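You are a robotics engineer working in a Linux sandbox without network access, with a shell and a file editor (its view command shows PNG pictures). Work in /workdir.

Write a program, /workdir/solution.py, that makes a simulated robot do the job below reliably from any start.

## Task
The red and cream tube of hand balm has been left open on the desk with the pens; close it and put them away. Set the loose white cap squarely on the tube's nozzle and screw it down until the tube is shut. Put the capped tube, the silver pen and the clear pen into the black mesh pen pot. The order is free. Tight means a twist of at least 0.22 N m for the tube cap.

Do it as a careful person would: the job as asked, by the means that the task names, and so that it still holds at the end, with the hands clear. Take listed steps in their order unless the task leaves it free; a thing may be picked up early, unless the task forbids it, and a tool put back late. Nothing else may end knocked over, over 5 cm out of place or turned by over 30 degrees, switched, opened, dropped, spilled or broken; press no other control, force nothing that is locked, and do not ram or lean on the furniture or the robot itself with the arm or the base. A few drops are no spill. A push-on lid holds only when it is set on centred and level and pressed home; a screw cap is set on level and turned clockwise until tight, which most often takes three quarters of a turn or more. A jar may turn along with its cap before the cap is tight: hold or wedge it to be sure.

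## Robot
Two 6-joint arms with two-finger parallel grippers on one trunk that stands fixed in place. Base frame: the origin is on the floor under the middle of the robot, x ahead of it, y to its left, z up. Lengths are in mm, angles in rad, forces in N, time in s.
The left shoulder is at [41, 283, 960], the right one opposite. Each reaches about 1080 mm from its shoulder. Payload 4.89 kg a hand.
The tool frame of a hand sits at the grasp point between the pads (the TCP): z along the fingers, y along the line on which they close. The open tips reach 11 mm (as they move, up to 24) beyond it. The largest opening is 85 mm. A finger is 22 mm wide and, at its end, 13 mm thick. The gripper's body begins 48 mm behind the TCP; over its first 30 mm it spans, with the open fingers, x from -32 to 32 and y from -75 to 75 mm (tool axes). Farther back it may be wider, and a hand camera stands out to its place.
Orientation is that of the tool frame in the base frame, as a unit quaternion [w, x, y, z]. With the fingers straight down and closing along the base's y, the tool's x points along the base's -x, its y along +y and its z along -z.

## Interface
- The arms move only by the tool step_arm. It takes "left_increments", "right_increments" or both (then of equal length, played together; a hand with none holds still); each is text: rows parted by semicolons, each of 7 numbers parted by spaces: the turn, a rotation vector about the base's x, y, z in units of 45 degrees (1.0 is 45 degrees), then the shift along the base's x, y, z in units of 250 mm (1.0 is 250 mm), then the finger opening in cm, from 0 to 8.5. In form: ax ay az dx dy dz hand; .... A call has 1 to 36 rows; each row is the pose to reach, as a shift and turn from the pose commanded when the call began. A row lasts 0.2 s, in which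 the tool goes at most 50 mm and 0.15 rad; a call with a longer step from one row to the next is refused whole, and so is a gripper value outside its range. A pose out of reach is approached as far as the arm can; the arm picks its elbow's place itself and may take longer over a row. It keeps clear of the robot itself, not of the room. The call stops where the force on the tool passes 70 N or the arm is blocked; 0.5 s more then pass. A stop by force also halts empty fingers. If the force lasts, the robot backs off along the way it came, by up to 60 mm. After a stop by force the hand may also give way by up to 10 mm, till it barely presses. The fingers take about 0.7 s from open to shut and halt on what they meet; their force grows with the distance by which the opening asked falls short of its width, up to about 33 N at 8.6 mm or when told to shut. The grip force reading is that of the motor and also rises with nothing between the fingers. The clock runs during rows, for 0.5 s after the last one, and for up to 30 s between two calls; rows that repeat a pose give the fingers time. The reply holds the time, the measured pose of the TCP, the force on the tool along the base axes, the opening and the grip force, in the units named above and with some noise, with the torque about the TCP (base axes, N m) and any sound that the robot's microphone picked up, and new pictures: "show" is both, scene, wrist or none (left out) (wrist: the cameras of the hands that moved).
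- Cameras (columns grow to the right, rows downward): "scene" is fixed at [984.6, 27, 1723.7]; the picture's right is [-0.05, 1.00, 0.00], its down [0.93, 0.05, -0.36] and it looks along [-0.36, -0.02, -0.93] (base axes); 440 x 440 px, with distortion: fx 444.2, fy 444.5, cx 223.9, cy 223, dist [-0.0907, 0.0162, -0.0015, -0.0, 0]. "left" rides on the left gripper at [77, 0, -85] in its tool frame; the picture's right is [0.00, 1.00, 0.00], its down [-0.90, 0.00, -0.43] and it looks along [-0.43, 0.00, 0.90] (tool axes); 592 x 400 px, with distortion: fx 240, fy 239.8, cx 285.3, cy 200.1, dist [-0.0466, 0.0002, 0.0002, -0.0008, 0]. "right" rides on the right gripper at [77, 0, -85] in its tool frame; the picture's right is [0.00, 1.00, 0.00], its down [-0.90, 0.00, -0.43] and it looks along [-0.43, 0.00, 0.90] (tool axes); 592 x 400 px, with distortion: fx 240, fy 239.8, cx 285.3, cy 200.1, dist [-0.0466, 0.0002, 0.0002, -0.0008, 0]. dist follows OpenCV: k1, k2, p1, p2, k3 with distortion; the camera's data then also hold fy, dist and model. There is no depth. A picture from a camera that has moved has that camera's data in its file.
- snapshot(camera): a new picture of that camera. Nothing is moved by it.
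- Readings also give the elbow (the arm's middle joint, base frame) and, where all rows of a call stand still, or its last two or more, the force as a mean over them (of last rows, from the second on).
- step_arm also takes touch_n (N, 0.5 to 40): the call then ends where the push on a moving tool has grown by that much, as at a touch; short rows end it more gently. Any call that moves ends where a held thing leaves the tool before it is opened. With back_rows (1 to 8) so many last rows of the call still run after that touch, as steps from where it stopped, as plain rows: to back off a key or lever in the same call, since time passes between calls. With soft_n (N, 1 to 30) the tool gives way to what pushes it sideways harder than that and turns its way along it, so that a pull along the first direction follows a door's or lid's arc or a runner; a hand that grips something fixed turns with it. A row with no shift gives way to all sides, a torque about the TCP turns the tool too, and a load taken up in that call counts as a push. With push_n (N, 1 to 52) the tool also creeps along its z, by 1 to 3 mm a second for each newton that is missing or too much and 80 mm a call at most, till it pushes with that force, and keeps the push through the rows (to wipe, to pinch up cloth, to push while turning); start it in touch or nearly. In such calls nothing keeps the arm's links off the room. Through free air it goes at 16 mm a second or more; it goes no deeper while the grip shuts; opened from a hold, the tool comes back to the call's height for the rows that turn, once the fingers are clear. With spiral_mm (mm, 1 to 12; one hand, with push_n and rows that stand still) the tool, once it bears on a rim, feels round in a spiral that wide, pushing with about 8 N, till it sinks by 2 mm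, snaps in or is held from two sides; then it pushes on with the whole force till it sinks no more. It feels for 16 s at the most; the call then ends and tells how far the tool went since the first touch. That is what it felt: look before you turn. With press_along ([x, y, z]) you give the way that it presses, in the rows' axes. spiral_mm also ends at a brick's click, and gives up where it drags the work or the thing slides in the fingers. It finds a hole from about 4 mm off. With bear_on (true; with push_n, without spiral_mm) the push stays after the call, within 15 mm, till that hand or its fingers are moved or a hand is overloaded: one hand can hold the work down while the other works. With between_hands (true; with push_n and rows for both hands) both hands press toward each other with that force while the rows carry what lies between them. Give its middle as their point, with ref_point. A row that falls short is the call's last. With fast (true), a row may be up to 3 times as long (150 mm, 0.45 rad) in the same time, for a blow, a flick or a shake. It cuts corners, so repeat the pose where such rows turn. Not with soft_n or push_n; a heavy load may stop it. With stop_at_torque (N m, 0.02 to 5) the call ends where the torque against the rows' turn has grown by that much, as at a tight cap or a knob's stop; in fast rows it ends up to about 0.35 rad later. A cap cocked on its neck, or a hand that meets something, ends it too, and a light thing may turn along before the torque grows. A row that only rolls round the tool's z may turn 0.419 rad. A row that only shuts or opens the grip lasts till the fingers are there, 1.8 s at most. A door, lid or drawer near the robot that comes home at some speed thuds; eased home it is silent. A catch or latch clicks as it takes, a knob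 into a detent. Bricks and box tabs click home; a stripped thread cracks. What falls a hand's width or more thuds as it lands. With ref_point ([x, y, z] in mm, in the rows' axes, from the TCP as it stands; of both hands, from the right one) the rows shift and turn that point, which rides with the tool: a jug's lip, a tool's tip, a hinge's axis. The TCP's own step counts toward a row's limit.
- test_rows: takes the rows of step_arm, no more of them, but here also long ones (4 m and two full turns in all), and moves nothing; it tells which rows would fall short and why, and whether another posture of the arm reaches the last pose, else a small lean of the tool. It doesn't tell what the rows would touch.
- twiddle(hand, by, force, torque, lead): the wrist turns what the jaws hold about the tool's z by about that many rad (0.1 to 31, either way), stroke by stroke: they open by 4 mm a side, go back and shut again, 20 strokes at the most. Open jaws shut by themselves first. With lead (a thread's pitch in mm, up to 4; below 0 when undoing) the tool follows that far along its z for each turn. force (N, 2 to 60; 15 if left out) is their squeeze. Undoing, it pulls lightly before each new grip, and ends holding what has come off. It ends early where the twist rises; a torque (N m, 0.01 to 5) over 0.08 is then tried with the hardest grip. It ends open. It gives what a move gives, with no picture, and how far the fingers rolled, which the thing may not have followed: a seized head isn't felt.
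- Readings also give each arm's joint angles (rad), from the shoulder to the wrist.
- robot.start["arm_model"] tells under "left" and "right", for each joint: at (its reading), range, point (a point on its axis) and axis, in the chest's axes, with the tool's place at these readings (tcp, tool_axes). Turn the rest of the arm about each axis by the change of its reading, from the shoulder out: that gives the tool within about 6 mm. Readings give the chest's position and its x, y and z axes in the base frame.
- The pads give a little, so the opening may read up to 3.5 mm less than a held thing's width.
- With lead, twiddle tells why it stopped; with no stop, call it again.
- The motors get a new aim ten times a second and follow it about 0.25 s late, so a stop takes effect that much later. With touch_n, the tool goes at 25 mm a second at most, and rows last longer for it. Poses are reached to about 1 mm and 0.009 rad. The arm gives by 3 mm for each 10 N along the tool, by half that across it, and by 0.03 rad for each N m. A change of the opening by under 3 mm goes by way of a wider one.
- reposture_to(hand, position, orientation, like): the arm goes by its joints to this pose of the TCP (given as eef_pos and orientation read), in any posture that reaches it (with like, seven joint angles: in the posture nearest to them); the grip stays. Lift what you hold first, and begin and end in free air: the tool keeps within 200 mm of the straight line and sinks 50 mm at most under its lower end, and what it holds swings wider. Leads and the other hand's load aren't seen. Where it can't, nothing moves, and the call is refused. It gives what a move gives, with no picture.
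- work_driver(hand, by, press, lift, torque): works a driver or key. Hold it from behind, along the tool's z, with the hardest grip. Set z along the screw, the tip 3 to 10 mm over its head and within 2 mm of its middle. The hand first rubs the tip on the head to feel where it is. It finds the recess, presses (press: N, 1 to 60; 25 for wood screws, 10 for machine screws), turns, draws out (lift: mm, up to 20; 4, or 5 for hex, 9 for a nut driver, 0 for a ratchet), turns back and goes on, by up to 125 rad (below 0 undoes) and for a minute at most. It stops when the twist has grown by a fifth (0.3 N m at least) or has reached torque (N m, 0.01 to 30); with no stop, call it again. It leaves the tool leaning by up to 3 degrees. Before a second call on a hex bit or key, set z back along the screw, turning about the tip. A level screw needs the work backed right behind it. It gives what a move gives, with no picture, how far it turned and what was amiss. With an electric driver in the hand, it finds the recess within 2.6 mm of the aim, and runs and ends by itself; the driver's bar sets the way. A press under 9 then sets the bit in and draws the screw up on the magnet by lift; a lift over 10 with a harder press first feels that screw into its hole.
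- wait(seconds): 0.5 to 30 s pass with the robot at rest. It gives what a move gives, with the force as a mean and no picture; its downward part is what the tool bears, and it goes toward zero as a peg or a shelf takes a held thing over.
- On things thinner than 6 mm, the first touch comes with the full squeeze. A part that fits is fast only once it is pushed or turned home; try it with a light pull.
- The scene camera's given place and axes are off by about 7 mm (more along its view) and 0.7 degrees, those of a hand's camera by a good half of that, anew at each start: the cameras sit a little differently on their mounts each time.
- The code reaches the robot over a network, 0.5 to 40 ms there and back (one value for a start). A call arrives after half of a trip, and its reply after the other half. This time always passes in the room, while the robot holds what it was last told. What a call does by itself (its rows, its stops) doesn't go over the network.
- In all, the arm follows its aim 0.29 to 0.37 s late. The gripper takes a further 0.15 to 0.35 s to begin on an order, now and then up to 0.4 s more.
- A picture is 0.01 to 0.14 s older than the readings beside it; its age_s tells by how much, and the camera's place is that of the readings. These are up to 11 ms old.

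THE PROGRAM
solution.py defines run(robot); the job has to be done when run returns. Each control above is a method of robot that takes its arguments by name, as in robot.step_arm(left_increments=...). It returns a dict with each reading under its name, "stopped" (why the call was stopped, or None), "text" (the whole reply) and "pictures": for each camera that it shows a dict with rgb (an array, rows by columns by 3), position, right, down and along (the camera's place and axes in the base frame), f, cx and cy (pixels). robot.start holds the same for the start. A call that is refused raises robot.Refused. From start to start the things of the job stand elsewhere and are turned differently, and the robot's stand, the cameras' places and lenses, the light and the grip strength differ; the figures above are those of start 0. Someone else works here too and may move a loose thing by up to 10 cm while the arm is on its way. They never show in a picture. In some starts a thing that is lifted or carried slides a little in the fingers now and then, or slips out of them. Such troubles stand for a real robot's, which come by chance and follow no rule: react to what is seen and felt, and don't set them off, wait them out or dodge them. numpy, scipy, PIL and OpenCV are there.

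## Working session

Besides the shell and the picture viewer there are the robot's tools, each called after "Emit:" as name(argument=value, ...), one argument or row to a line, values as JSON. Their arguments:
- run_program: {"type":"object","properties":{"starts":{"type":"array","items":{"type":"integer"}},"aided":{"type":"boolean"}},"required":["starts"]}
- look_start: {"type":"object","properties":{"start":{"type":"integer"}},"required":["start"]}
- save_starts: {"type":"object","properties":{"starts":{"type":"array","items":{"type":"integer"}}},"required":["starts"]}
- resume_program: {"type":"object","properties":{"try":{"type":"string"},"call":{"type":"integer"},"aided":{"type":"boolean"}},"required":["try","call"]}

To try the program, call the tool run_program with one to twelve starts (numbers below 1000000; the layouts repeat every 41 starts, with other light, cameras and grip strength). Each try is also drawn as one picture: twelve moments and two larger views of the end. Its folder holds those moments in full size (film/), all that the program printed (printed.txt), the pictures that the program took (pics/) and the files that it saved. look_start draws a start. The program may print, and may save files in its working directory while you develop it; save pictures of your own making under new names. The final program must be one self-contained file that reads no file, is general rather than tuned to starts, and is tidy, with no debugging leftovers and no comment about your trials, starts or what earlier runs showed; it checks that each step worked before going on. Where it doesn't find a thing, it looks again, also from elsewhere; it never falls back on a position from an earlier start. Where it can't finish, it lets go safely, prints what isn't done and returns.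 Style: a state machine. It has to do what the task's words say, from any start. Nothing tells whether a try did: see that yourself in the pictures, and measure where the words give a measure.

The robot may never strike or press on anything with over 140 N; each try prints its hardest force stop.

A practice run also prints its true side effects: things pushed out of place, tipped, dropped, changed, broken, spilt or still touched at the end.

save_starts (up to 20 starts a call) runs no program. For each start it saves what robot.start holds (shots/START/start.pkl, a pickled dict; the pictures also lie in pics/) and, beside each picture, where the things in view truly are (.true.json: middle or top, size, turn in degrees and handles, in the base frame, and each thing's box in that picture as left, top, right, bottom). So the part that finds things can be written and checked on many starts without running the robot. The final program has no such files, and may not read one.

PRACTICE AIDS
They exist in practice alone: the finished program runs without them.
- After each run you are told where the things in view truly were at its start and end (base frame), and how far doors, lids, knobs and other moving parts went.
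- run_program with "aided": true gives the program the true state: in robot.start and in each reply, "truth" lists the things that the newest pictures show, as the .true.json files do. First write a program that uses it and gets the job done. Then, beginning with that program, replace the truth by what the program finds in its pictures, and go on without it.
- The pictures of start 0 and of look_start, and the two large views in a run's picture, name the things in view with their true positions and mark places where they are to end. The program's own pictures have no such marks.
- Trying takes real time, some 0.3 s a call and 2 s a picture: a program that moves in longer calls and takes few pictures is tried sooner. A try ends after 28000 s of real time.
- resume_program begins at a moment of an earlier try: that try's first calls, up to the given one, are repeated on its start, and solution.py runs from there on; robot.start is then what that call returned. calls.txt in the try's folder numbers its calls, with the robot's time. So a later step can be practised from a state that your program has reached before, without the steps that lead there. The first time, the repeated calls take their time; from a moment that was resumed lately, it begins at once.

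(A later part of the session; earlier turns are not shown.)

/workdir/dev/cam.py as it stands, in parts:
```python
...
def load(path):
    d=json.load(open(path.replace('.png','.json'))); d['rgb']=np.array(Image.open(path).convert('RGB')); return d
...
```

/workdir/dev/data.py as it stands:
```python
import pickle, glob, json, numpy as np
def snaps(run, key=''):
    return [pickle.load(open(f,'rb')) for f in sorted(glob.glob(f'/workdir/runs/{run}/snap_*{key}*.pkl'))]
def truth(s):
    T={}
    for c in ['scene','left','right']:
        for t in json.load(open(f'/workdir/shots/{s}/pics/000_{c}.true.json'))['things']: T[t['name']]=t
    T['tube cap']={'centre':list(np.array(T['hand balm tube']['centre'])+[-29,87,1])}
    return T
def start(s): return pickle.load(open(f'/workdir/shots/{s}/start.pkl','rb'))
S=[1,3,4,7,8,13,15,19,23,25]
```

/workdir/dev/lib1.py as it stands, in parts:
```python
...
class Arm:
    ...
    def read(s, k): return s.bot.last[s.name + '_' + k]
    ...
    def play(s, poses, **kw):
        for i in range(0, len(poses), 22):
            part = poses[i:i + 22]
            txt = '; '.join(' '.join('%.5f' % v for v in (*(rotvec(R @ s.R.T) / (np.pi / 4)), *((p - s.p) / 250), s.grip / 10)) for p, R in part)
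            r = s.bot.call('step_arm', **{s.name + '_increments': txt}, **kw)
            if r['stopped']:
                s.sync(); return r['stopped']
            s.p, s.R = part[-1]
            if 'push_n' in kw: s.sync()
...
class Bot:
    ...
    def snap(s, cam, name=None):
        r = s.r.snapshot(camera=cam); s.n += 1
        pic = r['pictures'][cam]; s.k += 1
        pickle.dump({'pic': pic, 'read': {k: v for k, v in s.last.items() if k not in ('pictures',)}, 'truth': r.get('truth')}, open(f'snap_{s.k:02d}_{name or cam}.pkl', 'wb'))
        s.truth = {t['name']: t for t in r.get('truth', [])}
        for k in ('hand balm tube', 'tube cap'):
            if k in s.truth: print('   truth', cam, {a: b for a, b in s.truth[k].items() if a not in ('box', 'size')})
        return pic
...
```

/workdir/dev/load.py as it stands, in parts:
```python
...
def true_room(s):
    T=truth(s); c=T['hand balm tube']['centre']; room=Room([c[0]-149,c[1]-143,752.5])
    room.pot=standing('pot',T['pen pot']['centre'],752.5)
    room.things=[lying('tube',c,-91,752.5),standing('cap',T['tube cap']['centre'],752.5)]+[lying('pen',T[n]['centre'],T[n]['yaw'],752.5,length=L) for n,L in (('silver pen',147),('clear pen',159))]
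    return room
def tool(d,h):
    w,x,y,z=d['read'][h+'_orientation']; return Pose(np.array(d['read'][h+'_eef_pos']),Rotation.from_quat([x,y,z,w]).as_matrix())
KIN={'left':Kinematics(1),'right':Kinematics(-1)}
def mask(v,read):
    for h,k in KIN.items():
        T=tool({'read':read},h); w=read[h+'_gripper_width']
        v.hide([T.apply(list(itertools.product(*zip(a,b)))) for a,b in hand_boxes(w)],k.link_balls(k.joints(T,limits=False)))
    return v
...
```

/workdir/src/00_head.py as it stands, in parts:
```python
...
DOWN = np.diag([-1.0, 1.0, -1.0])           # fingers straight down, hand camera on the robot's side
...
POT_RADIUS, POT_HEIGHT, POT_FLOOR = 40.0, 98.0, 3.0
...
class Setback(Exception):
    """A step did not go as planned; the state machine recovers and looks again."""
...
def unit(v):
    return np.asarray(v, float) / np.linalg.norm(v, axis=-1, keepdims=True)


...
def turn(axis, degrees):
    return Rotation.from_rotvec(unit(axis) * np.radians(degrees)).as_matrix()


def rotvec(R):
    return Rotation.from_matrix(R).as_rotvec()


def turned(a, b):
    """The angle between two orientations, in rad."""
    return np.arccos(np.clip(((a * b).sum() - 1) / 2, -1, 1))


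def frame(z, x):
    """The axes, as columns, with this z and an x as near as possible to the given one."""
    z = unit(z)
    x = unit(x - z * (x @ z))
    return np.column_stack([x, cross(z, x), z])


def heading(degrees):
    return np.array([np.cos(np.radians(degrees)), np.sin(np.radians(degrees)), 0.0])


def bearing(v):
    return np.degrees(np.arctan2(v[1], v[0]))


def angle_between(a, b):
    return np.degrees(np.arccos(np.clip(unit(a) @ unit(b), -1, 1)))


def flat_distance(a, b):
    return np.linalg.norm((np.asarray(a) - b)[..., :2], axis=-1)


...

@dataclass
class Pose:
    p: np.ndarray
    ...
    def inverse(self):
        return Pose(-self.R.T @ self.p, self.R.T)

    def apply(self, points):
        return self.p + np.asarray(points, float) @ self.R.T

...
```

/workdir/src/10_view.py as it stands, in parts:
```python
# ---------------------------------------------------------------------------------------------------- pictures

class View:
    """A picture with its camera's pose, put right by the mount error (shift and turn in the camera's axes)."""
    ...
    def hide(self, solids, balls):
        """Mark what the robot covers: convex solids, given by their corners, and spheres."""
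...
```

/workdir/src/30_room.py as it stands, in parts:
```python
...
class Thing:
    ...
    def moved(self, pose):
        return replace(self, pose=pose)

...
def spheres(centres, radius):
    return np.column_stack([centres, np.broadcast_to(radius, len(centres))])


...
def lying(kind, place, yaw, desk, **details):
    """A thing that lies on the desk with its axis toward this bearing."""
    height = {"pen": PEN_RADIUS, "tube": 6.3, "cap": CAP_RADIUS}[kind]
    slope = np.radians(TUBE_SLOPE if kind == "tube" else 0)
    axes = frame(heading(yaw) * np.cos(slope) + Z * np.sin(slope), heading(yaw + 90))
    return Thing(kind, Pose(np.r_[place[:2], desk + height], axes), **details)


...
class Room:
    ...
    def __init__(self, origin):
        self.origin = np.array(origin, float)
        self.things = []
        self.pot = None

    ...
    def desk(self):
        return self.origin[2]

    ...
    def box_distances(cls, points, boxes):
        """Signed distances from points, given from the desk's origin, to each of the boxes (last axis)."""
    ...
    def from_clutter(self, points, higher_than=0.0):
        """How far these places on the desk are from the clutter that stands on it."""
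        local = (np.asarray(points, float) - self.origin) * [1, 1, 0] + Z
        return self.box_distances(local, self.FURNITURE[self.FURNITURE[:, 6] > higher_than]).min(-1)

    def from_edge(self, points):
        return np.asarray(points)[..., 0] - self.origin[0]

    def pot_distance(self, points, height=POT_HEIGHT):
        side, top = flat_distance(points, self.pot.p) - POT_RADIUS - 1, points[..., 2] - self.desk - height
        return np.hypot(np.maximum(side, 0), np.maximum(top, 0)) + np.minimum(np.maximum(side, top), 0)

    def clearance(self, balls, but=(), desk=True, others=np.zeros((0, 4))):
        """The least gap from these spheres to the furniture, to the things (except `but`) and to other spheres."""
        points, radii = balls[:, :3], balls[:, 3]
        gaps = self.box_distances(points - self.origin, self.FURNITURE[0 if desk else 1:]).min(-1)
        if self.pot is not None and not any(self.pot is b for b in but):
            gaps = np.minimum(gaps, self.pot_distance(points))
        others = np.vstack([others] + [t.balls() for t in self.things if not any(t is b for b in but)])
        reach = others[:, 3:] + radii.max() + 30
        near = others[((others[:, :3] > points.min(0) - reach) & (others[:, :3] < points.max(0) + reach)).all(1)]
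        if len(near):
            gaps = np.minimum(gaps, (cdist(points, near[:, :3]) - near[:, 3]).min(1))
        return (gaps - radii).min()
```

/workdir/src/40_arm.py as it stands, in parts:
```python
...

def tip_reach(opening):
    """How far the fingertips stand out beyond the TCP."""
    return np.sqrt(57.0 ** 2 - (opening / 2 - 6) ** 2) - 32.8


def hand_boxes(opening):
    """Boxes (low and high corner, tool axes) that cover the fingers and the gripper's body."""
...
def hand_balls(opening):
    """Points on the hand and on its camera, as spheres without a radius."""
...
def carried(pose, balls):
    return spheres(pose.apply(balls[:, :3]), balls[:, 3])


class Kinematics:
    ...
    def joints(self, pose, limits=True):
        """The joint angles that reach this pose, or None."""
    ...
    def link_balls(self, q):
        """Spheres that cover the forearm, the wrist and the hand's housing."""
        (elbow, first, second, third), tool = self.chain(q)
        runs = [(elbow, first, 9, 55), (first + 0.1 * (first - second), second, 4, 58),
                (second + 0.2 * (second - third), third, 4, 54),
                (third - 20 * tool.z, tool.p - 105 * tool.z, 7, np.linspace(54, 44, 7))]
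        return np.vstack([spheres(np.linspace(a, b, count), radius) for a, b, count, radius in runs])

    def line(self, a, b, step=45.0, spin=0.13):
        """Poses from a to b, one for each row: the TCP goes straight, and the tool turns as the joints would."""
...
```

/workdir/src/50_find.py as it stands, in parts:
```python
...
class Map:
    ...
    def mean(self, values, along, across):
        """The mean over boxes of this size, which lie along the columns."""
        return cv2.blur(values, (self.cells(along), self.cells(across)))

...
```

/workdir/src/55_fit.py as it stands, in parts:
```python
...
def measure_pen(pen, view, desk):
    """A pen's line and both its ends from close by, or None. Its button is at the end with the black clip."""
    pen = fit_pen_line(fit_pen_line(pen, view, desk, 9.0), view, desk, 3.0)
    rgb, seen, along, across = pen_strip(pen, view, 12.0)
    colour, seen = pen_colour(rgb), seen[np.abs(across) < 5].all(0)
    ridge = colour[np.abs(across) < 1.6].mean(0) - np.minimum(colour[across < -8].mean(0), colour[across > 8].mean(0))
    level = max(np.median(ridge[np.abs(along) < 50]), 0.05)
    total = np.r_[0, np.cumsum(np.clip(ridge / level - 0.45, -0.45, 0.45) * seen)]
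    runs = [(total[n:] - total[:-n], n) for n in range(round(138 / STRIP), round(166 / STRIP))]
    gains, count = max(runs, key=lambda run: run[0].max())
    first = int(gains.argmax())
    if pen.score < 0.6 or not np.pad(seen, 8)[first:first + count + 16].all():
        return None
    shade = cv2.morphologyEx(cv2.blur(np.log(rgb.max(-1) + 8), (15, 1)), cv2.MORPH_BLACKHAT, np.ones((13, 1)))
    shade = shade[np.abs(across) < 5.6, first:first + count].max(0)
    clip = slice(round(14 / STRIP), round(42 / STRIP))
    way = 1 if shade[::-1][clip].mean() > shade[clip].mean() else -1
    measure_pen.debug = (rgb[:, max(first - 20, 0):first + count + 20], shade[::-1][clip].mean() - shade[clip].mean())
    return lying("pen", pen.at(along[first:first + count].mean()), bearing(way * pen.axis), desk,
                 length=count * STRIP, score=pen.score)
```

```bash
cd /workdir && python3 - <<'EOF'
p='/workdir/src/55_fit.py'
s=open(p).read()
s=s.replace('''    shade = cv2.morphologyEx(cv2.blur(np.log(rgb.max(-1) + 8), (15, 1)), cv2.MORPH_BLACKHAT, np.ones((13, 1)))
''','''    value = cv2.blur(np.log(rgb.max(-1) + 8), (15, 1))
    shade = cv2.morphologyEx(value, cv2.MORPH_BLACKHAT, np.ones((13, 1))) - 0.5 * value
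''')
s=s.replace('''    measure_pen.debug = (rgb[:, max(first - 20, 0):first + count + 20], shade[::-1][clip].mean() - shade[clip].mean())
''','''    measure_pen.debug = (rgb[:, max(first - 20, 0):first + count + 20], shade[::-1][clip].mean() - shade[clip].mean())  #DEV
''')
open(p,'w').write(s)
EOF
cat > src/45_move.py <<'EOF'
class Arm(Kinematics):
    """One arm with its hand, what it holds, and its moves."""
    MARGIN = 15.0

    def __init__(self, body, name, side):
        super().__init__(side)
        self.body, self.name = body, name
        self.grip = 85.0            # the opening that is asked for
        self.load = None            # the held thing, in the tool's axes
        self.home = Pose(np.array([480.0, 330.0 * side, 1080.0]), DOWN)

    @property
    def other(self):
        return self.body.right if self is self.body.left else self.body.left

    @property
    def pose(self):
        w, x, y, z = self.body.readings[self.name + "_orientation"]
        return Pose(np.array(self.body.readings[self.name + "_eef_pos"], float),
                    Rotation.from_quat([x, y, z, w]).as_matrix())

    @property
    def opening(self):
        return self.body.readings[self.name + "_gripper_width"]

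    @property
    def held(self):
        """The held thing where it is now."""
        return self.load.moved(self.pose @ self.load.pose)

    def hold(self, thing):
        self.load = thing.moved(self.pose.inverse() @ thing.pose)

    # ------------------------------------------------------------------------------------------ planning

    def stance(self, pose=None, opening=None, load=None):
        """The arm at a pose, by default as it is now."""
        if pose is None:
            return Stance(self, self.pose, self.opening, self.load)
        return Stance(self, pose, self.opening if opening is None else opening, load)

    def route(self, start, goal, but=(), beside=None):
        """The rows of a short way from one stance to a pose that keeps clear of everything, or None."""
        beside = (beside or self.other.stance()).balls()

        def gap(pose):
            return replace(start, pose=pose).gap(but, beside)

        ends = [(start.pose.p, gap(start.pose)), (goal.p, gap(goal))]

        def clear(pose):
            return gap(pose) >= min(self.MARGIN, *(g - 1.5 + 0.15 * np.linalg.norm(pose.p - p) for p, g in ends))

        def ways_out(pose):
            inward = unit((self.shoulder - pose.p) * [1, 1, 0])
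            shifts = [45 * Z, 110 * Z, -70 * pose.z, -150 * pose.z, 110 * Z + 70 * inward, 190 * Z + 150 * inward]
            return [[]] + [[p] for p in map(pose.shifted, shifts) if gap(p) > self.MARGIN / 2]

        @functools.lru_cache(None)
        def leg(a, b):
            poses = self.line(a, b)
            return poses if all(map(clear, poses[len(poses) // 2:] + poses[:len(poses) // 2])) else None

        if ends[1][1] < 0:
            return None
        if leg(start.pose, goal):
            return leg(start.pose, goal)
        middles = [[]] if start.load else [[], [self.home]]
        ways = [[start.pose, *a, *m, *b, goal]
                for a, m, b in itertools.product(ways_out(start.pose), middles, ways_out(goal))]
        for way in sorted(ways, key=lambda way: sum(np.linalg.norm(b.p - a.p) for a, b in zip(way, way[1:]))):
            if all(leg(a, b) for a, b in zip(way, way[1:])):
                return [pose for a, b in zip(way, way[1:]) for pose in leg(a, b)]
        return None

    # ------------------------------------------------------------------------------------------ moving

    def play(self, poses, **options):
        """Run these poses as rows. Returns why they were stopped, or None."""
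        base = self.pose
        for first in range(0, len(poses), 22):
            part = poses[first:first + 22]
            rows = [(*rotvec(p.R @ base.R.T) / (np.pi / 4), *(p.p - base.p) / 250, self.grip / 10) for p in part]
            text = "; ".join(" ".join(f"{value:.5f}" for value in row) for row in rows)
            stopped = self.body.call("step_arm", **{self.name + "_increments": text}, **options)["stopped"]
            if stopped:
                return stopped
            base = part[-1]
        return None

    def follow(self, poses):
        stopped = self.play(poses + poses[-1:] * 2)
        if stopped:
            raise Setback(f"the {self.name} hand was stopped: {stopped}")
        if np.linalg.norm(self.pose.p - poses[-1].p) > 12:
            raise Setback(f"the {self.name} hand fell short of its aim")

    def go(self, goal, but=()):
        """Travel to a pose by a way that is clear."""
        if np.linalg.norm(self.pose.p - goal.p) > 2 or turned(self.pose.R, goal.R) > 0.01:
            poses = self.route(self.stance(), goal, but)
            if poses is None:
                raise Setback(f"the {self.name} hand has no clear way")
            self.follow(poses)

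    def slide(self, goal, step=20.0):
        """A short straight move that its planner has checked."""
        self.follow(self.line(self.pose, goal, step))

    def settle(self, goal, tolerance=0.5):
        """A short straight move, repeated until the reading agrees."""
        for _ in range(3):
            if np.linalg.norm(self.pose.p - goal.p) < tolerance and turned(self.pose.R, goal.R) < 0.006:
                return
            self.slide(goal)

    def feel(self, shift, force, step=2.0):
        """Creep by this shift. Returns whether the hand touched something on the way."""
        stopped = self.play(self.line(self.pose, self.pose.shifted(shift), step), touch_n=force)
        if stopped and "force on the tool" not in stopped:
            raise Setback(f"the {self.name} hand was stopped: {stopped}")
        return bool(stopped)

    def fingers(self, opening):
        self.grip = opening
        self.play([self.pose] * 3)

    def release(self, opening):
        self.load = None
        self.fingers(opening)


@dataclass
class Stance:
    """An arm as it stands, or might stand."""
    arm: Arm
    pose: Pose
    opening: float
    load: Thing = None

    def shifted(self, by):
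        return replace(self, pose=self.pose.shifted(by))

    def balls(self):
        parts = [self.arm.link_balls(self.arm.joints(self.pose, limits=False)),
                 carried(self.pose, hand_balls(round(min(self.opening, 85))))]
        return np.vstack(parts + ([carried(self.pose, self.load.balls())] if self.load else []))

    def gap(self, but=(), beside=np.zeros((0, 4))):
        """The least gap to the room (except the things in `but`) and to the spheres beside; -inf if out of reach.

        The fingers and the load have the desk's own surface counted as lower, since they are meant to meet it.
        """
        if self.arm.joints(self.pose) is None:
            return -np.inf
        room = self.arm.body.room
        gap = room.clearance(self.balls(), but, beside)
        if self.load:
            place = self.pose.apply(self.load.p)
            gap = min(gap, room.from_edge(place) - 15)
            if room.pot and self.load.kind != "pen" and not self.load.capped:
                gap = min(gap, flat_distance(place, room.pot.p) - POT_RADIUS - 15)
        return gap


class Body:
    """The robot's controls, its newest readings and its cameras."""

    def __init__(self, robot):
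        self.robot = robot
        self.readings = dict(robot.start)
        self.left, self.right = Arm(self, "left", 1), Arm(self, "right", -1)
        self.mounts = {camera: np.zeros(6) for camera in ("scene", "left", "right")}
        self.room = None

    def call(self, control, **arguments):
        try:
            reply = getattr(self.robot, control)(**arguments)
        except self.robot.Refused as refusal:
            raise Setback(f"{control} was refused: {refusal}") from refusal
        self.readings.update(reply)
        return reply

    def view(self, camera):
        """A new picture, with the parts of it marked that the arms cover."""
        view = View(self.call("snapshot", camera=camera)["pictures"][camera], self.mounts[camera])
        for arm in (self.left, self.right):
            solids = [arm.pose.apply(list(itertools.product(*zip(*box)))) for box in hand_boxes(arm.opening)]
            view.hide(solids, arm.link_balls(arm.joints(arm.pose, limits=False)))
        return view


EOF
python3 - <<'EOF'
p='/workdir/src/30_room.py'
s=open(p).read()
a=s.index('    def clearance')
s=s[:a]+'''    def clearance(self, balls, but=(), others=np.zeros((0, 4))):
        """The least gap from these spheres to the furniture, to the things (except `but`) and to other spheres."""
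        points, radii = balls[:, :3], balls[:, 3]
        gaps = self.box_distances(points - self.origin, self.FURNITURE).min(-1)
        if self.pot and self.pot not in but:
            gaps = np.minimum(gaps, self.pot_distance(points))
        others = np.vstack([others] + [thing.balls() for thing in self.things + self.stowed if thing not in but])
        reach = others[:, 3:] + radii.max() + 30
        near = others[((others[:, :3] > points.min(0) - reach) & (others[:, :3] < points.max(0) + reach)).all(1)]
        if len(near):
            gaps = np.minimum(gaps, (cdist(points, near[:, :3]) - near[:, 3]).min(1))
        return (gaps - radii).min()


'''
s=s.replace("@dataclass\nclass Thing","@dataclass(eq=False)\nclass Thing").replace('''        self.things = []
''','''        self.things = []            # on the desk
        self.stowed = []            # in the pot
''')
open(p,'w').write(s)
p='/workdir/src/00_head.py'
s=open(p).read()
s=s.replace("@dataclass\nclass Pose","@dataclass(eq=False)\nclass Pose")
open(p,'w').write(s)
p='/workdir/src/45_move.py'
s=open(p).read()
s=s.replace('''; -inf if out of reach.

        The fingers and the load have the desk's own surface counted as lower, since they are meant to meet it.
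        """''','''; -inf if out of reach.

        A load also has to stay inside the desk's edge, and the cap or the open tube off the pot, lest it slip.
        """''')
open(p,'w').write(s)
EOF
```

```text
(no output)
```

```bash
cd /workdir && cat > src/60_plan.py <<'EOF'
# ---------------------------------------------------------------------------------------------------- planning

HOVER = 45.0                # the hand stops this far over a grasp and looks once more
TUBE_PITCH = 6.0            # the held tube leans away from the palm, which keeps the hand's camera off the cap
TUBE_GRIP = 8.0             # where the tube is gripped, along its axis
CAP_GAP = 25.0              # the cap is measured this far over the nozzle
OPENING = {"pen": 26.0, "cap": 44.0, "tube": 50.0, "pot": 24.0}
WIDTH = {"pen": (5.0, 14.0), "cap": (20.0, 27.0), "tube": (24.0, 35.0), "pot": (0.0, 8.0)}


def tilted(yaw, degrees):
    """Straight down, swung by this angle toward a bearing."""
    return heading(yaw) * np.sin(np.radians(degrees)) - Z * np.cos(np.radians(degrees))


def grasp(arm, thing, point, yaw, tilt, side=1, opening=None):
    """The stance whose fingertips rest on the desk beside a point, pointing toward a bearing by the tilt.

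    With side 1 the camera is ahead of the fingers, with -1 behind. Its load is the thing as it will be held.
    """
    opening = opening or OPENING[thing.kind]
    axes = frame(tilted(yaw, tilt), side * heading(yaw))
    tips = np.r_[point[:2], point[2] + 11 * abs(np.sin(np.radians(tilt)))]
    pose = Pose(tips - tip_reach(opening) * axes[:, 2], axes)
    return Stance(arm, pose, opening, thing.moved(pose.inverse() @ thing.pose))


class Planner:
    """Finds grasps and places that the arms can reach without touching anything else."""

    def __init__(self, body):
        self.body, self.room, self.left, self.right = body, body.room, body.left, body.right

    def on_desk(self, point):
        return np.r_[point[:2], self.room.desk]

    def beside(self, arm):
        """Where the other arm will be: at home, unless it holds something."""
        return arm.other.stance() if arm.other.load else arm.other.stance(arm.other.home)

    def approachable(self, stance, thing, beside=None):
        """Whether the empty hand can come down to this stance from above."""
        if any(stance.arm.joints(stance.pose.shifted(up * Z)) is None for up in (0, HOVER)):
            return False
        empty, beside = replace(stance, load=None), (beside or self.beside(stance.arm)).balls()
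        return all(empty.shifted(up * Z).gap([thing], beside) > need for up, need in ((6, 4.5), (22, 6), (HOVER, 8)))

    def lookout(self, point, targets, distance, arms):
        """A stance from which a free hand's camera sees the targets from above, past the pot."""
        options = []
        for arm, tilt, swing, roll in itertools.product(arms, (0, 15, 30, 42), (0, -25, 25), (0, -70, 70, -150, 150)):
            yaw = bearing(point - arm.shoulder) + swing
            axes = frame(tilted(yaw, tilt), -heading(yaw)) @ turn(Z, roll)
            sight = axes @ unit([-0.17, 0, 1])
            eye = point - distance * sight
            cost = angle_between(sight, -Z) + 0.05 * abs(roll) + 0.03 * np.linalg.norm(eye - arm.pose.p)
            options.append((cost, arm.stance(Pose(eye - axes @ CAMERA, axes)), eye))
        for _, stance, eye in sorted(options, key=lambda option: option[0]):
            if stance.gap(beside=self.beside(stance.arm).balls()) > 20 and (
                    self.room.pot in (None, *[t for t in targets if isinstance(t, Thing)])
                    or self.room.pot_distance(np.linspace(eye, targets, 30)).min() > 5):
                return stance
        return None

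    # ------------------------------------------------------------------------------------------ capping

    def tube_grasp(self, tube):
        return grasp(self.left, tube, self.on_desk(tube.at(TUBE_GRIP)), bearing(tube.axis), TUBE_SLOPE + TUBE_PITCH)

    def over_nozzle(self, tube, palm, height):
        """The right hand on the tube's axis, with its fingertips at this place on it and its camera off the palm."""
        return Pose(tube.at(height + tip_reach(2 * CAP_RADIUS)), frame(-tube.axis, palm.z))

    def stations(self, load):
        """Stances of the left hand that hold the tube up for the right one, the lowest and most upright first."""
        room, options = self.room, []
        for inside, y, z, yaw, pitch in itertools.product(range(60, 230, 40), range(-150, 251, 50), (85, 105, 135),
                                                          range(-125, -69, 9), (0, 5, 10, 15)):
            place = np.array([room.origin[0] + inside, y, room.desk + z])
            cost = pitch + 0.2 * z + 0.25 * abs(inside - 140) + 0.15 * max(0, 190 - flat_distance(place, room.pot.p))
            options.append((cost + 0.02 * abs(y - 80), place, yaw, pitch))
        used = set()
        for _, place, yaw, pitch in sorted(options, key=lambda option: option[0]):
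            stance = self.left.stance(Pose(place, frame(tilted(yaw, 90 - pitch), Z)), 30.0, load)
            if tuple(place[:2]) in used or self.left.joints(stance.pose) is None:
                continue
            tube = load.moved(stance.pose @ load.pose)
            over = [self.right.stance(self.over_nozzle(tube, stance.pose, h), 36.0) for h in (CAP_SHUT, 115)]
            if self.left.joints(stance.pose)[4] > 0.22 and all(s.gap() > 15 for s in over + [stance]):
                used.add(tuple(place[:2]))
                yield stance, over[1].pose

    def capping(self, cap, load):
        """Where the left hand holds the tube, and how the right one then takes the cap; None if there is no way."""
        grasps = [grasp(self.right, cap, self.on_desk(cap.p), yaw, 0) for yaw in (-120, -150, -90, 180, -60, 150, -30)]
        grasps = [g for g in grasps if self.approachable(g, cap, self.left.stance(self.left.home))]
        if not grasps or cap.axis[2] < 0.9:
            return None
        for station, over in itertools.islice(self.stations(load), 8):
            for g in grasps:
                if self.approachable(g, cap, station) and g.shifted(HOVER * Z).gap([cap], station.balls()) > 25 \
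                        and self.right.route(replace(g.shifted(HOVER * Z), opening=24.0), over, [cap], station):
                    return station, g
        return None

    # ------------------------------------------------------------------------------------------ stowing

    def in_pot(self, thing, azimuth, lean, roll):
        """The thing standing in the pot and leaning on its rim toward this bearing."""
        axis = -tilted(azimuth + 180, lean)
        foot, at_rim = (TUBE_TAIL, 20.0) if thing.kind == "tube" else (-thing.length / 2, 28.0)
        offset = at_rim - (POT_HEIGHT - POT_FLOOR) * np.tan(np.radians(lean))
        place = self.room.pot.p + offset * heading(azimuth) + POT_FLOOR * Z - foot * axis
        return thing.moved(Pose(place, frame(axis, heading(azimuth + 90)) @ turn(Z, roll)))

    def stowing(self, arm, load, avoid=()):
        """The stance in which to let the load go in the pot, and the height above it from which to lower it."""
        room, beside, options = self.room, self.beside(arm).balls(), []
        taken = np.vstack([thing.balls() for thing in room.stowed] + [np.array([[0, 0, 0, 0]])])
        leans, rolls = ((12, 18, 24), (0, 180, 30, 150, -30, -150)) if load.kind == "tube" else ((11,), range(0, 360, 20))
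        for azimuth, lean in itertools.product(range(-180, 180, 20), leans):
            balls = self.in_pot(load, azimuth, lean, 0).balls()
            space = min((cdist(balls[:, :3], taken[:, :3]) - balls[:, 3:] - taken[:, 3]).min(), 14)
            cost = lean - 3 * space + sum(30 * (angle_between(heading(azimuth), way) < 45) for way in avoid)
            if load.kind == "tube":
                cost += 0.1 * angle_between(heading(azimuth), (arm.shoulder - room.pot.p) * [1, 1, 0])
            for roll in rolls:
                pose = self.in_pot(load, azimuth, lean, roll).pose @ load.pose.inverse()
                q = arm.joints(pose)
                if q is not None and q[4] > 0.4:
                    strain = 0.2 * abs(np.sin(np.radians(roll))) * 90 * (load.kind == "tube")
                    options.append((cost + strain + 0.15 * angle_between(pose.z, -Z) + 4 * max(0, 0.8 - q[2]), pose))
        for _, pose in sorted(options, key=lambda option: option[0])[:150]:
            entry = POT_HEIGHT + 14
            if arm.stance(pose.shifted(entry * Z), 24.0, load).gap(room.stowed, beside) < 6:
                continue
            for up in (0, 4, 8, 12):
                stance = arm.stance(pose.shifted(up * Z), WIDTH[load.kind][1] + 8)
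                if stance.gap(beside=beside) > 3:
                    if all(stance.shifted(h * Z).gap(beside=beside) > 10 for h in (12, 35, 70)):
                        return stance, entry - up
                    break
        return None

    def pen_grasp(self, pen):
        """A grasp near the button, tilted toward the tip, from which the pen can go into the pot tip first."""
        arms = sorted((self.left, self.right), key=lambda arm: flat_distance(arm.shoulder, pen.p))
        for tilt, arm, side in itertools.product((26, 34, 18, 42), arms, (1, -1)):
            stance = grasp(arm, pen, self.on_desk(pen.at(pen.length / 2 - 34)), bearing(-pen.axis), tilt, side)
            if self.approachable(stance, pen) and self.stowing(arm, stance.load):
                return stance
        return None

    # ------------------------------------------------------------------------------------------ moving things

    def loose_grasps(self, thing):
        """Any grasps that serve to shift a thing on the desk, the plainest first."""
        arms, options = [arm for arm in (self.left, self.right) if not arm.load], []
        tilts = (0, 12, -12, 22, -22, 31, -31, 40, -40, 48, -48)
        if thing.kind == "pen":
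            ways = itertools.product((0, 12, -12, 25, -25, 38, -38, 50, -50), (0, 20, -20, 38, -38, 55, -55), tilts)
        elif thing.kind == "tube":
            ways = itertools.product((0,), (TUBE_GRIP,), tilts[:7])
        else:
            ways = itertools.product(range(-90, 90, 30), (0,), tilts[:9])
        for (skew, along, tilt), arm, side in itertools.product(ways, arms, (1, -1)):
            cost = abs(tilt) + 0.5 * abs(along) + 2.5 * abs(skew) * (thing.kind == "pen")
            options.append((cost + 0.02 * flat_distance(arm.shoulder, thing.p) + 2 * side, arm, skew, along, tilt, side))
        for _, arm, skew, along, tilt, side in sorted(options, key=lambda option: option[0]):
            point, held, opening = self.on_desk(thing.at(along)), thing, OPENING[thing.kind]
            if thing.kind == "pen":             # closing fingers swing a pen in line with them
                opening += 0.4 * abs(skew)
                held = thing.moved(Pose(point, turn(Z, skew)) @ Pose(-point, np.eye(3)) @ thing.pose)
            stance = grasp(arm, held, point, bearing(thing.axis) + skew, tilt, side, opening)
            if self.approachable(stance, thing) and (held is thing or self.lies_free(held, thing, 0)):
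                yield stance

    def lies_free(self, moved, thing, gap):
        balls = moved.balls()
        others = np.vstack([t.balls() for t in self.room.things if t is not thing] + [np.zeros((1, 4))])
        return min((self.room.from_clutter(balls[:, :3]) - balls[:, 3]).min(),
                   (self.room.from_edge(balls) - 25).min(), (self.room.pot_distance(balls[:, :3]) - balls[:, 3]).min(),
                   (cdist(balls[:, :2], others[:, :2]) - balls[:, 3:] - others[:, 3]).min()) > gap

    def shifting(self, thing, wanted):
        """A grasp of the thing, and a stance in which to set it down so that wanted(thing) holds; or None."""
        room = self.room
        places = [room.origin + [x, y, 0] for x in range(60, 300, 35) for y in range(-200, 330, 35)]
        judge = functools.lru_cache(None)(lambda index, yaw: self.judge(thing, places[index], yaw, wanted))
        for stance in itertools.islice(self.loose_grasps(thing), 12):
            arm, held = stance.arm, stance.load.moved(stance.pose @ stance.load.pose)
            facing = bearing(held.pose.R[:, 0])
            options = [(flat_distance(place, held.p) + 0.8 * abs(spin) + 0.8 * max(0, 110 - room.from_edge(place)),
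                        index, (15 * round(facing / 15) + spin) % 360)
                       for index, place in enumerate(places) for spin in range(-165, 181, 15)]
            for _, index, yaw in sorted(options):
                down = replace(stance, pose=self.relaid(held, places[index], yaw).pose @ stance.load.pose.inverse())
                q = arm.joints(down.pose)
                if q is None or q[2] < 0.4 or not judge(index, yaw) or not self.approachable(down, thing):
                    continue
                start = replace(stance.shifted(HOVER * Z), opening=WIDTH[thing.kind][1])
                if arm.route(start, down.pose.shifted(HOVER * Z), [thing], self.beside(arm)):
                    return stance, down
        return None

    @staticmethod
    def relaid(thing, place, yaw):
        """The thing at another place, turned about the vertical until its x axis has this bearing."""
        spin = turn(Z, yaw - bearing(thing.pose.R[:, 0]))
        return thing.moved(Pose(np.r_[place[:2], thing.p[2]], spin @ thing.pose.R))

    def judge(self, thing, place, yaw, wanted):
        """Whether the thing would lie free there, and be as wanted."""
        moved, things = self.relaid(thing, place, yaw), self.room.things
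        if not self.lies_free(moved, thing, 22):
            return False
        self.room.things = [moved if t is thing else t for t in things]
        try:
            return bool(wanted(moved))
        finally:
            self.room.things = things


EOF
python3 - <<'EOF'
p='/workdir/src/60_plan.py'
s=open(p).read()
s=s.replace('''    def lookout(self, point, targets, distance, arms):
        """A stance from which a free hand's camera sees the targets from above, past the pot."""
        options = []
''','''    def lookouts(self, point, distance, targets=()):
        """Stances from which a free hand's camera looks down on a point and sees the targets past the pot."""
        arms, options = [arm for arm in (self.left, self.right) if not arm.load], []
''')
s=s.replace('''            if stance.gap(beside=self.beside(stance.arm).balls()) > 20 and (
                    self.room.pot in (None, *[t for t in targets if isinstance(t, Thing)])
                    or self.room.pot_distance(np.linspace(eye, targets, 30)).min() > 5):
                return stance
        return None
''','''            if all(self.room.pot_distance(np.linspace(eye, target, 30)).min() > 5 for target in targets) \\
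                    and stance.gap(beside=self.beside(stance.arm).balls()) > 20:
                yield stance
''')
open(p,'w').write(s)
p='/workdir/src/40_arm.py'
s=open(p).read()
s=s.replace('''def tip_reach(opening):''','''CAMERA = np.array([77.0, 0.0, -85.0])       # in the tool's axes


def tip_reach(opening):''')
open(p,'w').write(s)
EOF
cat >> dev/load.py <<'EOF'
class FakeRobot:
    Refused=RuntimeError
    def __init__(s,st): s.start=st
def fake_body(s):
    b=Body(FakeRobot(start(s))); b.room=true_room(s)
    for a in (b.left,b.right): b.readings[a.name+'_eef_pos']=list(a.home.p)
    return b
def ps(P): return f'{P.p.round()} z:{bearing(P.z):.0f}/{angle_between(P.z,-Z):.0f} x:{bearing(P.R[:,0]):.0f}'
EOF
cat > dev/t17.py <<'EOF'
from load import *
for s in map(int,sys.argv[1:]):
    b=fake_body(s); P=Planner(b); room=b.room; tube,cap,*pens=room.things; t=time.time()
    g=P.tube_grasp(tube); msg=[f'{s}: tube {P.approachable(g,tube)}']
    c=P.capping(cap,g.load)
    if not c:
        r=P.shifting(cap,lambda c:P.capping(c,g.load))
        cap2=r[1].load.moved(r[1].pose@r[1].load.pose); room.things[1]=cap2; c=P.capping(cap2,g.load); msg.append(f'cap {r[0].arm.name} -> {(cap2.p-room.origin)[:2]}')
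    msg.append(f'station {ps(c[0].pose)} ({time.time()-t:.0f}s)'); t=time.time()
    tb=g.load.moved(c[0].pose@g.load.pose); tb.capped=True; H=P.over_nozzle(tb,c[0].pose,53); load=tb.moved(H.inverse()@tb.pose); room.things=pens
    r=P.stowing(b.right,load); msg.append(f'stow {ps(r[0].pose)} {r[1]}'); room.stowed.append(load.moved(r[0].pose@load.pose))
    for pen in pens:
        t=time.time(); lk=next(P.lookouts(pen.p,230,pen.at([-85,0,85])),None); g=P.pen_grasp(pen); m='look '+(f'{lk.arm.name} {angle_between(lk.pose.R@unit([-.17,0,1]),-Z):.0f}' if lk else 'NONE')
        if not g:
            r=P.shifting(pen,P.pen_grasp)
            if not r: msg.append(m+' NO SHIFT'); continue
            p2=r[1].load.moved(r[1].pose@r[1].load.pose); room.things=[p2 if t_ is pen else t_ for t_ in room.things]; m+=f' shift {r[0].arm.name} {flat_distance(p2.p,pen.p):.0f}mm {angle_between(p2.axis,pen.axis):.0f}deg'; pen=p2; g=P.pen_grasp(pen)
        r=P.stowing(g.arm,g.load); room.things=[t_ for t_ in room.things if t_ is not pen]; room.stowed.append(g.load.moved(r[0].pose@g.load.pose))
        msg.append(f'\n    {m} take {g.arm.name} tilt {angle_between(g.pose.z,-Z):.0f} stow {ps(r[0].pose)} lean {bearing(room.stowed[-1].axis):.0f} {r[1]} ({time.time()-t:.0f}s)')
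    print(' '.join(msg),flush=True)
EOF
cd dev && (timeout 550 python3 t17.py 0 1 2 3 4 5 > /tmp/a.txt 2>&1 & timeout 550 python3 t17.py 8 22 23 24 25 27 > /tmp/b.txt 2>&1; wait); cat /tmp/a.txt /tmp/b.txt
```

```text
0: tube True cap left -> [ 60. 220.] station [790.   0. 838.] z:-107/90 x:-107 (9s) stow [ 701. -140.  881.] z:20/12 x:-160 104.0 
    look left 10 shift left 16mm 25deg take right tilt 26 stow [ 735. -128.  881.] z:20/53 x:-160 lean 20 112.0 (1s) 
    look left 8 take left tilt 26 stow [ 710. -104.  891.] z:15/59 x:-144 lean 80 112.0 (1s)
1: tube True cap left -> [ 95. 185.] station [750. 250. 838.] z:-107/85 x:-107 (15s) stow [770. -38. 881.] z:20/12 x:-160 104.0 
    look right 10 shift right 93mm 4deg take right tilt 26 stow [804. -26. 881.] z:20/53 x:-160 lean 20 112.0 (2s) 
    look left 10 take left tilt 26 stow [779.  -2. 891.] z:15/59 x:-144 lean 80 112.0 (1s)
2: tube True cap left -> [ 60. 185.] station [840. 200. 838.] z:-107/75 x:-107 (9s) stow [ 778. -151.  881.] z:20/12 x:-160 104.0 
    look right 8 shift right 57mm 15deg take right tilt 18 stow [ 812. -139.  878.] z:20/61 x:-160 lean 20 112.0 (2s) 
    look right 8 shift right 82mm 54deg take left tilt 42 stow [ 788. -114.  896.] z:10/43 x:-151 lean 80 112.0 (2s)
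3: tube True cap left -> [95. 80.] station [850. 150. 838.] z:-107/80 x:-107 (10s) stow [ 797. -194.  881.] z:20/12 x:-160 104.0 
    look right 8 take right tilt 26 stow [ 831. -182.  881.] z:20/53 x:-160 lean 20 112.0 (1s) 
    look left 8 shift left 90mm 34deg take left tilt 26 stow [ 806. -158.  891.] z:15/59 x:-144 lean 80 112.0 (2s)
4: tube True cap left -> [ 60. 185.] station [840. 150. 838.] z:-107/80 x:-107 (35s) stow [ 898. -228.  881.] z:20/12 x:-160 104.0 
    look right 8 shift right 63mm 51deg take left tilt 26 stow [ 926. -191.  879.] z:-25/59 x:176 lean 40 112.0 (2s) 
    look left 8 shift left 39mm 1deg take right tilt 34 stow [ 929. -236.  895.] z:-17/46 x:156 lean -40 112.0 (2s)
5: tube True cap left -> [ 95. 185.] station [750. 250. 838.] z:-107/85 x:-107 (16s) stow [724. -51. 881.] z:20/12 x:-160 104.0 
    look right 10 shift right 13mm 15deg take left tilt 26 stow [758. -39. 881.] z:20/53 x:-160 lean 20 112.0 (1s) 
    look left 8 take left tilt 26 stow [733. -15. 891.] z:15/59 x:-144 lean 80 112.0 (1s)
8: tube True cap left -> [ 60. 150.] station [850. 200. 838.] z:-107/75 x:-107 (3s) stow [835. -35. 881.] z:20/12 x:-160 104.0 
    look right 8 take right tilt 42 stow [871. -22. 886.] z:20/37 x:-160 lean 20 112.0 (0s) 
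    look right 22 shift left 229mm 5deg take left tilt 18 stow [844.   0. 887.] z:16/67 x:-139 lean 80 112.0 (6s)
22: tube True cap left -> [ 60. 185.] station [800. 250. 838.] z:-116/80 x:-116 (8s) stow [751.  -6. 881.] z:40/12 x:-140 104.0 
    look right 8 shift left 98mm 15deg take right tilt 26 stow [779.  18. 881.] z:40/53 x:-140 lean 40 112.0 (2s) 
    look left 8 take left tilt 26 stow [787. -16. 891.] z:45/59 x:24 lean -20 112.0 (1s)
23: tube True cap left -> [ 60. 150.] station [840. 200. 838.] z:-107/75 x:-107 (4s) stow [ 862. -142.  881.] z:20/12 x:-160 104.0 
    look right 8 shift right 151mm 40deg take left tilt 26 stow [ 898. -127.  881.] z:-22/54 x:165 lean 0 112.0 (5s) 
    look left 8 take left tilt 26 stow [ 881. -103.  891.] z:-5/59 x:-164 lean 60 112.0 (0s)
Traceback (most recent call last):
  File "/workdir/dev/t17.py", line 8, in <module>
    cap2=r[1].load.moved(r[1].pose@r[1].load.pose); room.things[1]=cap2; c=P.capping(cap2,g.load); msg.append(f'cap {r[0].arm.name} -> {(cap2.p-room.origin)[:2]}')
         ~^^^
TypeError: 'NoneType' object is not subscriptable
```

```bash
cd /workdir && python3 - <<'EOF'
p='/workdir/src/60_plan.py'
s=open(p).read()
a=s.index('    def capping'); b=s.index('    # ------------------------------------------------------------------------------------------ stowing')
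s=s[:a]+'''    def cap_grasps(self, cap):
        """The right hand's grasps of the standing cap from straight above."""
        grasps = [grasp(self.right, cap, self.on_desk(cap.p), yaw, 0) for yaw in (-120, -150, -90, 180, -60, 150, -30)]
        return [g for g in grasps if cap.axis[2] > 0.9 and self.approachable(g, cap, self.left.stance(self.left.home))]

    def capping(self, cap, load):
        """Where the left hand waits with the tube, how the right one takes the cap, and where they meet; or None."""
        grasps = self.cap_grasps(cap)
        shifts = sorted(itertools.product((0, -40, 50, 100), range(0, 300, 50), (0,)), key=np.linalg.norm)
        for station, over in itertools.islice(self.stations(load), 6) if grasps else ():
            for wait in (station.shifted(shift) for shift in shifts):
                if wait.gap() < 15:
                    continue
                for g in grasps:
                    lifted = replace(g.shifted(HOVER * Z), opening=2 * CAP_RADIUS)
                    if self.approachable(g, cap, wait) and lifted.gap([cap], wait.balls()) > 25 \\
                            and self.right.route(lifted, over, [cap], wait) \\
                            and self.left.route(wait, station.pose, [cap], replace(lifted, pose=over)):
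                        return wait, g, station, over
        return None

'''+s[b:]
s=s.replace("range(60, 300, 35) for y in range(-200, 330, 35)]","range(50, 300, 25) for y in range(-200, 330, 25)]")
s=s.replace("for spin in range(-165, 181, 15)]","for spin in spins]").replace('''        judge = functools''','''        spins = range(-165, 181, 15) if abs(thing.axis[2]) < 0.5 else range(-90, 91, 45)
        judge = functools''')
open(p,'w').write(s)
p='/workdir/dev/t17.py'
s=open(p).read()
s=s.replace('''    c=P.capping(cap,g.load)
    if not c:
        r=P.shifting(cap,lambda c:P.capping(c,g.load))''','''    if not P.cap_grasps(cap):
        r=P.shifting(cap,P.cap_grasps)''').replace("c=P.capping(cap2,g.load); msg","cap=cap2; msg")
s=s.replace("    msg.append(f'station {ps(c[0].pose)}","    room.things=room.things[1:]; c=P.capping(cap,g.load); msg.append(f'wait {(c[0].pose.p-c[2].pose.p)[:2]} cap {cap.p[:2]}'); c=c[2:]\n    msg.append(f'station {ps(c[0].pose)}")
open(p,'w').write(s)
EOF
cd dev && (timeout 550 python3 t17.py 0 1 2 3 4 5 6 7 > /tmp/a.txt 2>&1 & timeout 550 python3 t17.py 8 22 23 24 27 11 16 25 > /tmp/b.txt 2>&1; wait); cat /tmp/a.txt /tmp/b.txt | grep -v "take"
```

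```text
0: tube True cap left -> [ 75. 200.] wait [-40. 200.] cap [725. 200.] station [790. 100. 858.] z:-107/90 x:-107 (1s) stow [ 701. -140.  881.] z:20/12 x:-160 104.0 
Traceback (most recent call last):
  File "/workdir/dev/t17.py", line 8, in <module>
    room.things=room.things[1:]; c=P.capping(cap,g.load); msg.append(f'wait {(c[0].pose.p-c[2].pose.p)[:2]} cap {cap.p[:2]}'); c=c[2:]
                                                                              ~^^^
TypeError: 'NoneType' object is not subscriptable
Traceback (most recent call last):
  File "/workdir/dev/t17.py", line 8, in <module>
    room.things=room.things[1:]; c=P.capping(cap,g.load); msg.append(f'wait {(c[0].pose.p-c[2].pose.p)[:2]} cap {cap.p[:2]}'); c=c[2:]
                                                                              ~^^^
TypeError: 'NoneType' object is not subscriptable
```

```bash
cd /workdir/dev && cat > t18.py <<'EOF'
from load import *
s=int(sys.argv[1]); b=fake_body(s); P=Planner(b); room=b.room; tube,cap,*pens=room.things
g=P.tube_grasp(tube); r=P.shifting(cap,P.cap_grasps); cap=r[1].load.moved(r[1].pose@r[1].load.pose); room.things=[cap]+pens
print(cap.p,room.pot.p,room.origin)
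grasps=P.cap_grasps(cap); print([ps(x.pose) for x in grasps])
for station,over in itertools.islice(P.stations(g.load),6):
    print(ps(station.pose),L:=P.left.joints(station.pose))
    for sh in sorted(itertools.product((0,-40,50,100),range(0,300,50),(0,)),key=np.linalg.norm):
        wait=station.shifted(sh); G=grasps[0]; lifted=replace(G.shifted(HOVER*Z),opening=24.)
        if wait.gap()>15: print('   ',sh,P.approachable(G,cap,wait),round(lifted.gap([cap],wait.balls())),round(replace(lifted,pose=over).gap([cap],wait.balls())),round(station.gap([cap],replace(lifted,pose=over).balls())))
EOF
python3 t18.py 1 | head -50
```

```text
[750. 175. 760.] [793.  -30.  752.5] [650.  -50.  752.5]
['[750. 175. 774.] z:-180/0 x:-120', '[750. 175. 774.] z:-180/0 x:-150', '[750. 175. 774.] z:-0/0 x:-90', '[750. 175. 774.] z:180/0 x:180', '[750. 175. 774.] z:-0/0 x:-60', '[750. 175. 774.] z:180/0 x:150', '[750. 175. 774.] z:-0/0 x:-30']
[790. 200. 838.] z:-107/85 x:-107 [-0.18  1.25  0.68  0.55  0.49  0.17]
    (0, 0, 0) False -8 50 23
    (-40, 0, 0) False -7 54 23
    (-40, 50, 0) False -1 71 23
[790. 150. 838.] z:-116/85 x:-116 [-0.1   1.45  0.26  0.3   0.56  0.14]
    (0, 0, 0) False -6 50 28
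    (-40, 0, 0) False -14 53 28
    (-40, 50, 0) False -7 69 28
[790. 100. 858.] z:-107/90 x:-107 [-0.06  1.35  0.47  0.25  0.35  0.  ]
    (0, 0, 0) False -17 48 29
    (-40, 0, 0) False -41 48 29
    (0, 50, 0) False -6 48 29
    (-40, 50, 0) False -7 48 29
    (-40, 100, 0) False -29 48 29
[750. 150. 858.] z:-116/90 x:-116 [-0.1   1.31  0.55  0.29  0.56  0.  ]
    (0, 0, 0) False -6 50 29
    (-40, 0, 0) False -23 54 29
    (0, 50, 0) False -28 67 29
    (-40, 50, 0) False -6 67 29
    (-40, 100, 0) False -4 73 29
[750. 200. 858.] z:-116/90 x:-116 [-0.17  1.3   0.56  0.3   0.62  0.  ]
    (0, 0, 0) False -28 50 18
    (-40, 0, 0) False -6 54 18
    (-40, 50, 0) False -4 67 18
[830. 150. 838.] z:-107/85 x:-107 [-0.11  1.44  0.28  0.36  0.42  0.2 ]
    (0, 0, 0) False -2 50 21
    (-40, 0, 0) False -5 54 21
    (-40, 50, 0) False -8 71 21
```

```bash
cd /workdir && python3 - <<'EOF'
p='/workdir/src/60_plan.py'
s=open(p).read()
a=s.index('    def capping'); b=s.index('    # ------------------------------------------------------------------------------------------ stowing')
s=s[:a]+'''    def waits(self, load):
        """Stances in which the left hand can wait with the tube low over the desk."""
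        for x, y, yaw in itertools.product(range(70, 320, 40), range(100, 420, 50), (-90, -50)):
            tube = lying("tube", self.room.origin + [x, y, 0], yaw, self.room.desk + HOVER)
            stance = self.left.stance(tube.pose @ load.pose.inverse(), 30.0, load)
            if self.room.from_clutter(tube.p) > 40 and stance.gap() > 15:
                yield stance

    def capping(self, cap, load):
        """Where the left hand waits with the tube, how the right one takes the cap, and where they meet; or None."""
        grasps = self.cap_grasps(cap)
        waits = [w for w in self.waits(load) if flat_distance(w.pose.p, cap.p) > 150] if grasps else []
        for station, over in itertools.islice(self.stations(load), 8) if grasps else ():
            nearest = sorted(waits, key=lambda wait: flat_distance(wait.pose.p, station.pose.p + 170 * Y))
            for wait, g in itertools.product([station] + nearest[:12], grasps):
                lifted = replace(g.shifted(HOVER * Z), opening=2 * CAP_RADIUS)
                if self.approachable(g, cap, wait) and lifted.gap([cap], wait.balls()) > 25 \\
                        and self.right.route(lifted, over, [cap], wait) \\
                        and self.left.route(wait, station.pose, [cap], replace(lifted, pose=over)):
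                    return wait, g, station, over
        return None

'''+s[b:]
s=s.replace('''            if self.left.joints(stance.pose)[4] > 0.22 and all(s.gap() > 15 for s in over + [stance]):''','''            q = self.left.joints(stance.pose)
            if q[2] > 0.35 and q[4] > 0.25 and all(s.gap() > 15 for s in over + [stance]):''')
open(p,'w').write(s)
EOF
cd dev && (timeout 550 python3 t17.py 0 1 2 3 4 5 6 7 > /tmp/a.txt 2>&1 & timeout 550 python3 t17.py 8 22 23 24 27 11 16 25 > /tmp/b.txt 2>&1; wait); cat /tmp/a.txt /tmp/b.txt | grep -v "take"
```

```text
0: tube True cap left -> [ 75. 200.] wait [ 50.   247.03] cap [725. 200.] station [790.  50. 838.] z:-107/90 x:-107 (1s) stow [ 701. -140.  881.] z:20/12 x:-160 104.0 
1: tube True cap left -> [100. 225.] wait [-68.09 147.73] cap [750. 175.] station [790. 200. 838.] z:-107/85 x:-107 (1s) stow [770. -38. 881.] z:20/12 x:-160 104.0 
2: tube True cap left -> [ 75. 200.] wait [-28.09 197.73] cap [775. 150.] station [840. 100. 838.] z:-107/80 x:-107 (1s) stow [ 778. -151.  881.] z:20/12 x:-160 104.0 
3: tube True cap left -> [ 75. 125.] wait [ 10.   147.03] cap [825.  75.] station [890. 100. 838.] z:-98/75 x:-98 (1s) stow [ 797. -194.  881.] z:20/12 x:-160 104.0 
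4: tube True cap left -> [ 75. 225.] wait [-68.09 197.73] cap [775. 125.] station [840. 100. 838.] z:-107/80 x:-107 (1s) stow [ 898. -228.  881.] z:20/12 x:-160 104.0 
5: tube True cap left -> [100. 225.] wait [-68.09 197.73] cap [750. 175.] station [790. 150. 838.] z:-107/85 x:-107 (1s) stow [724. -51. 881.] z:20/12 x:-160 104.0 
6: tube True cap left -> [ 75. 150.] wait [ 10.   197.03] cap [775. 150.] station [840. 100. 838.] z:-107/80 x:-107 (1s) stow [ 756. -119.  881.] z:20/12 x:-160 104.0 
7: tube True cap left -> [ 75. 200.] wait [-28.09 197.73] cap [725. 200.] station [790. 150. 838.] z:-107/85 x:-107 (1s) stow [733. -50. 881.] z:20/12 x:-160 104.0 
Traceback (most recent call last):
  File "/workdir/dev/t17.py", line 8, in <module>
    room.things=room.things[1:]; c=P.capping(cap,g.load); msg.append(f'wait {(c[0].pose.p-c[2].pose.p)[:2]} cap {cap.p[:2]}'); c=c[2:]
                                                                              ~^^^
TypeError: 'NoneType' object is not subscriptable
```

```bash
cd /workdir/dev && cat > t18.py <<'EOF'
from load import *
s=int(sys.argv[1]); b=fake_body(s); P=Planner(b); room=b.room; tube,cap,*pens=room.things
g=P.tube_grasp(tube); r=P.shifting(cap,P.cap_grasps); cap=r[1].load.moved(r[1].pose@r[1].load.pose); room.things=[cap]+pens
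print(cap.p,room.pot.p,room.origin)
grasps=P.cap_grasps(cap); print([ps(x.pose) for x in grasps])
waits=[w for w in P.waits(g.load) if flat_distance(w.pose.p,cap.p)>150]
for station,over in itertools.islice(P.stations(g.load),4):
    print(ps(station.pose),P.left.joints(station.pose),ps(over))
    for wait in sorted(waits,key=lambda w:flat_distance(w.pose.p,station.pose.p+170*Y))[:6]:
        G=grasps[0]; lifted=replace(G.shifted(HOVER*Z),opening=24.)
        print('   ',ps(wait.pose),P.approachable(G,cap,wait),round(lifted.gap([cap],wait.balls())),round(replace(lifted,pose=over).gap([cap],wait.balls())),round(station.gap([cap],replace(lifted,pose=over).balls())),bool(P.right.route(lifted,over,[cap],wait)),bool(P.left.route(wait,station.pose,[cap],replace(lifted,pose=over))))
EOF
python3 t18.py 8 | head -50
```

```text
[825.  75. 760.] [858.  -27.  752.5] [750.  -50.  752.5]
['[825.  75. 774.] z:180/0 x:150', '[825.  75. 774.] z:-0/0 x:-30']
[890. 100. 838.] z:-98/75 x:-98 [-0.05  1.27  0.64  1.29  0.32  0.92] [881.  38. 957.] z:82/21 x:-98
    [900. 247. 820.] z:-90/14 x:-90 True 18 19 33 True True
    [902. 248. 820.] z:-50/14 x:-50 True 18 19 33 True True
    [862. 248. 820.] z:-50/14 x:-50 True 18 19 33 True True
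    [860. 247. 820.] z:-90/14 x:-90 True 10 19 33 False True
    [862. 298. 820.] z:-50/14 x:-50 True 18 19 33 True True
    [860. 297. 820.] z:-90/14 x:-90 True 18 19 33 True True
[810. 150. 838.] z:-107/85 x:-107 [-0.12  1.32  0.52  0.49  0.42  0.2 ] [798. 110. 966.] z:73/11 x:-107
    [820. 297. 820.] z:-90/14 x:-90 True 18 34 30 True True
    [822. 298. 820.] z:-50/14 x:-50 True 18 34 30 True True
    [820. 347. 820.] z:-90/14 x:-90 True 18 34 30 True True
    [822. 348. 820.] z:-50/14 x:-50 True 18 34 30 True True
    [860. 297. 820.] z:-90/14 x:-90 True 18 34 30 True True
    [862. 298. 820.] z:-50/14 x:-50 True 18 34 30 True True
[850. 200. 838.] z:-107/75 x:-107 [-0.16  1.32  0.45  0.75  0.52  0.48] [832. 140. 957.] z:73/21 x:-107
    [822. 348. 820.] z:-50/14 x:-50 True 18 68 33 True True
    [820. 347. 820.] z:-90/14 x:-90 True 18 68 33 True True
    [862. 298. 820.] z:-50/14 x:-50 True 18 68 33 True True
    [860. 297. 820.] z:-90/14 x:-90 True 18 62 33 True True
    [822. 298. 820.] z:-50/14 x:-50 True 18 68 33 True True
    [820. 297. 820.] z:-90/14 x:-90 True 18 56 33 True True
[850. 150. 838.] z:-107/75 x:-107 [-0.1   1.31  0.49  0.83  0.47  0.55] [832.  90. 957.] z:73/21 x:-107
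    [860. 297. 820.] z:-90/14 x:-90 True 18 68 33 True True
    [862. 298. 820.] z:-50/14 x:-50 True 18 68 33 True True
    [822. 298. 820.] z:-50/14 x:-50 True 18 68 33 True True
    [820. 297. 820.] z:-90/14 x:-90 True 18 68 33 True True
    [822. 348. 820.] z:-50/14 x:-50 True 18 68 33 True True
    [820. 347. 820.] z:-90/14 x:-90 True 18 68 33 True True
```

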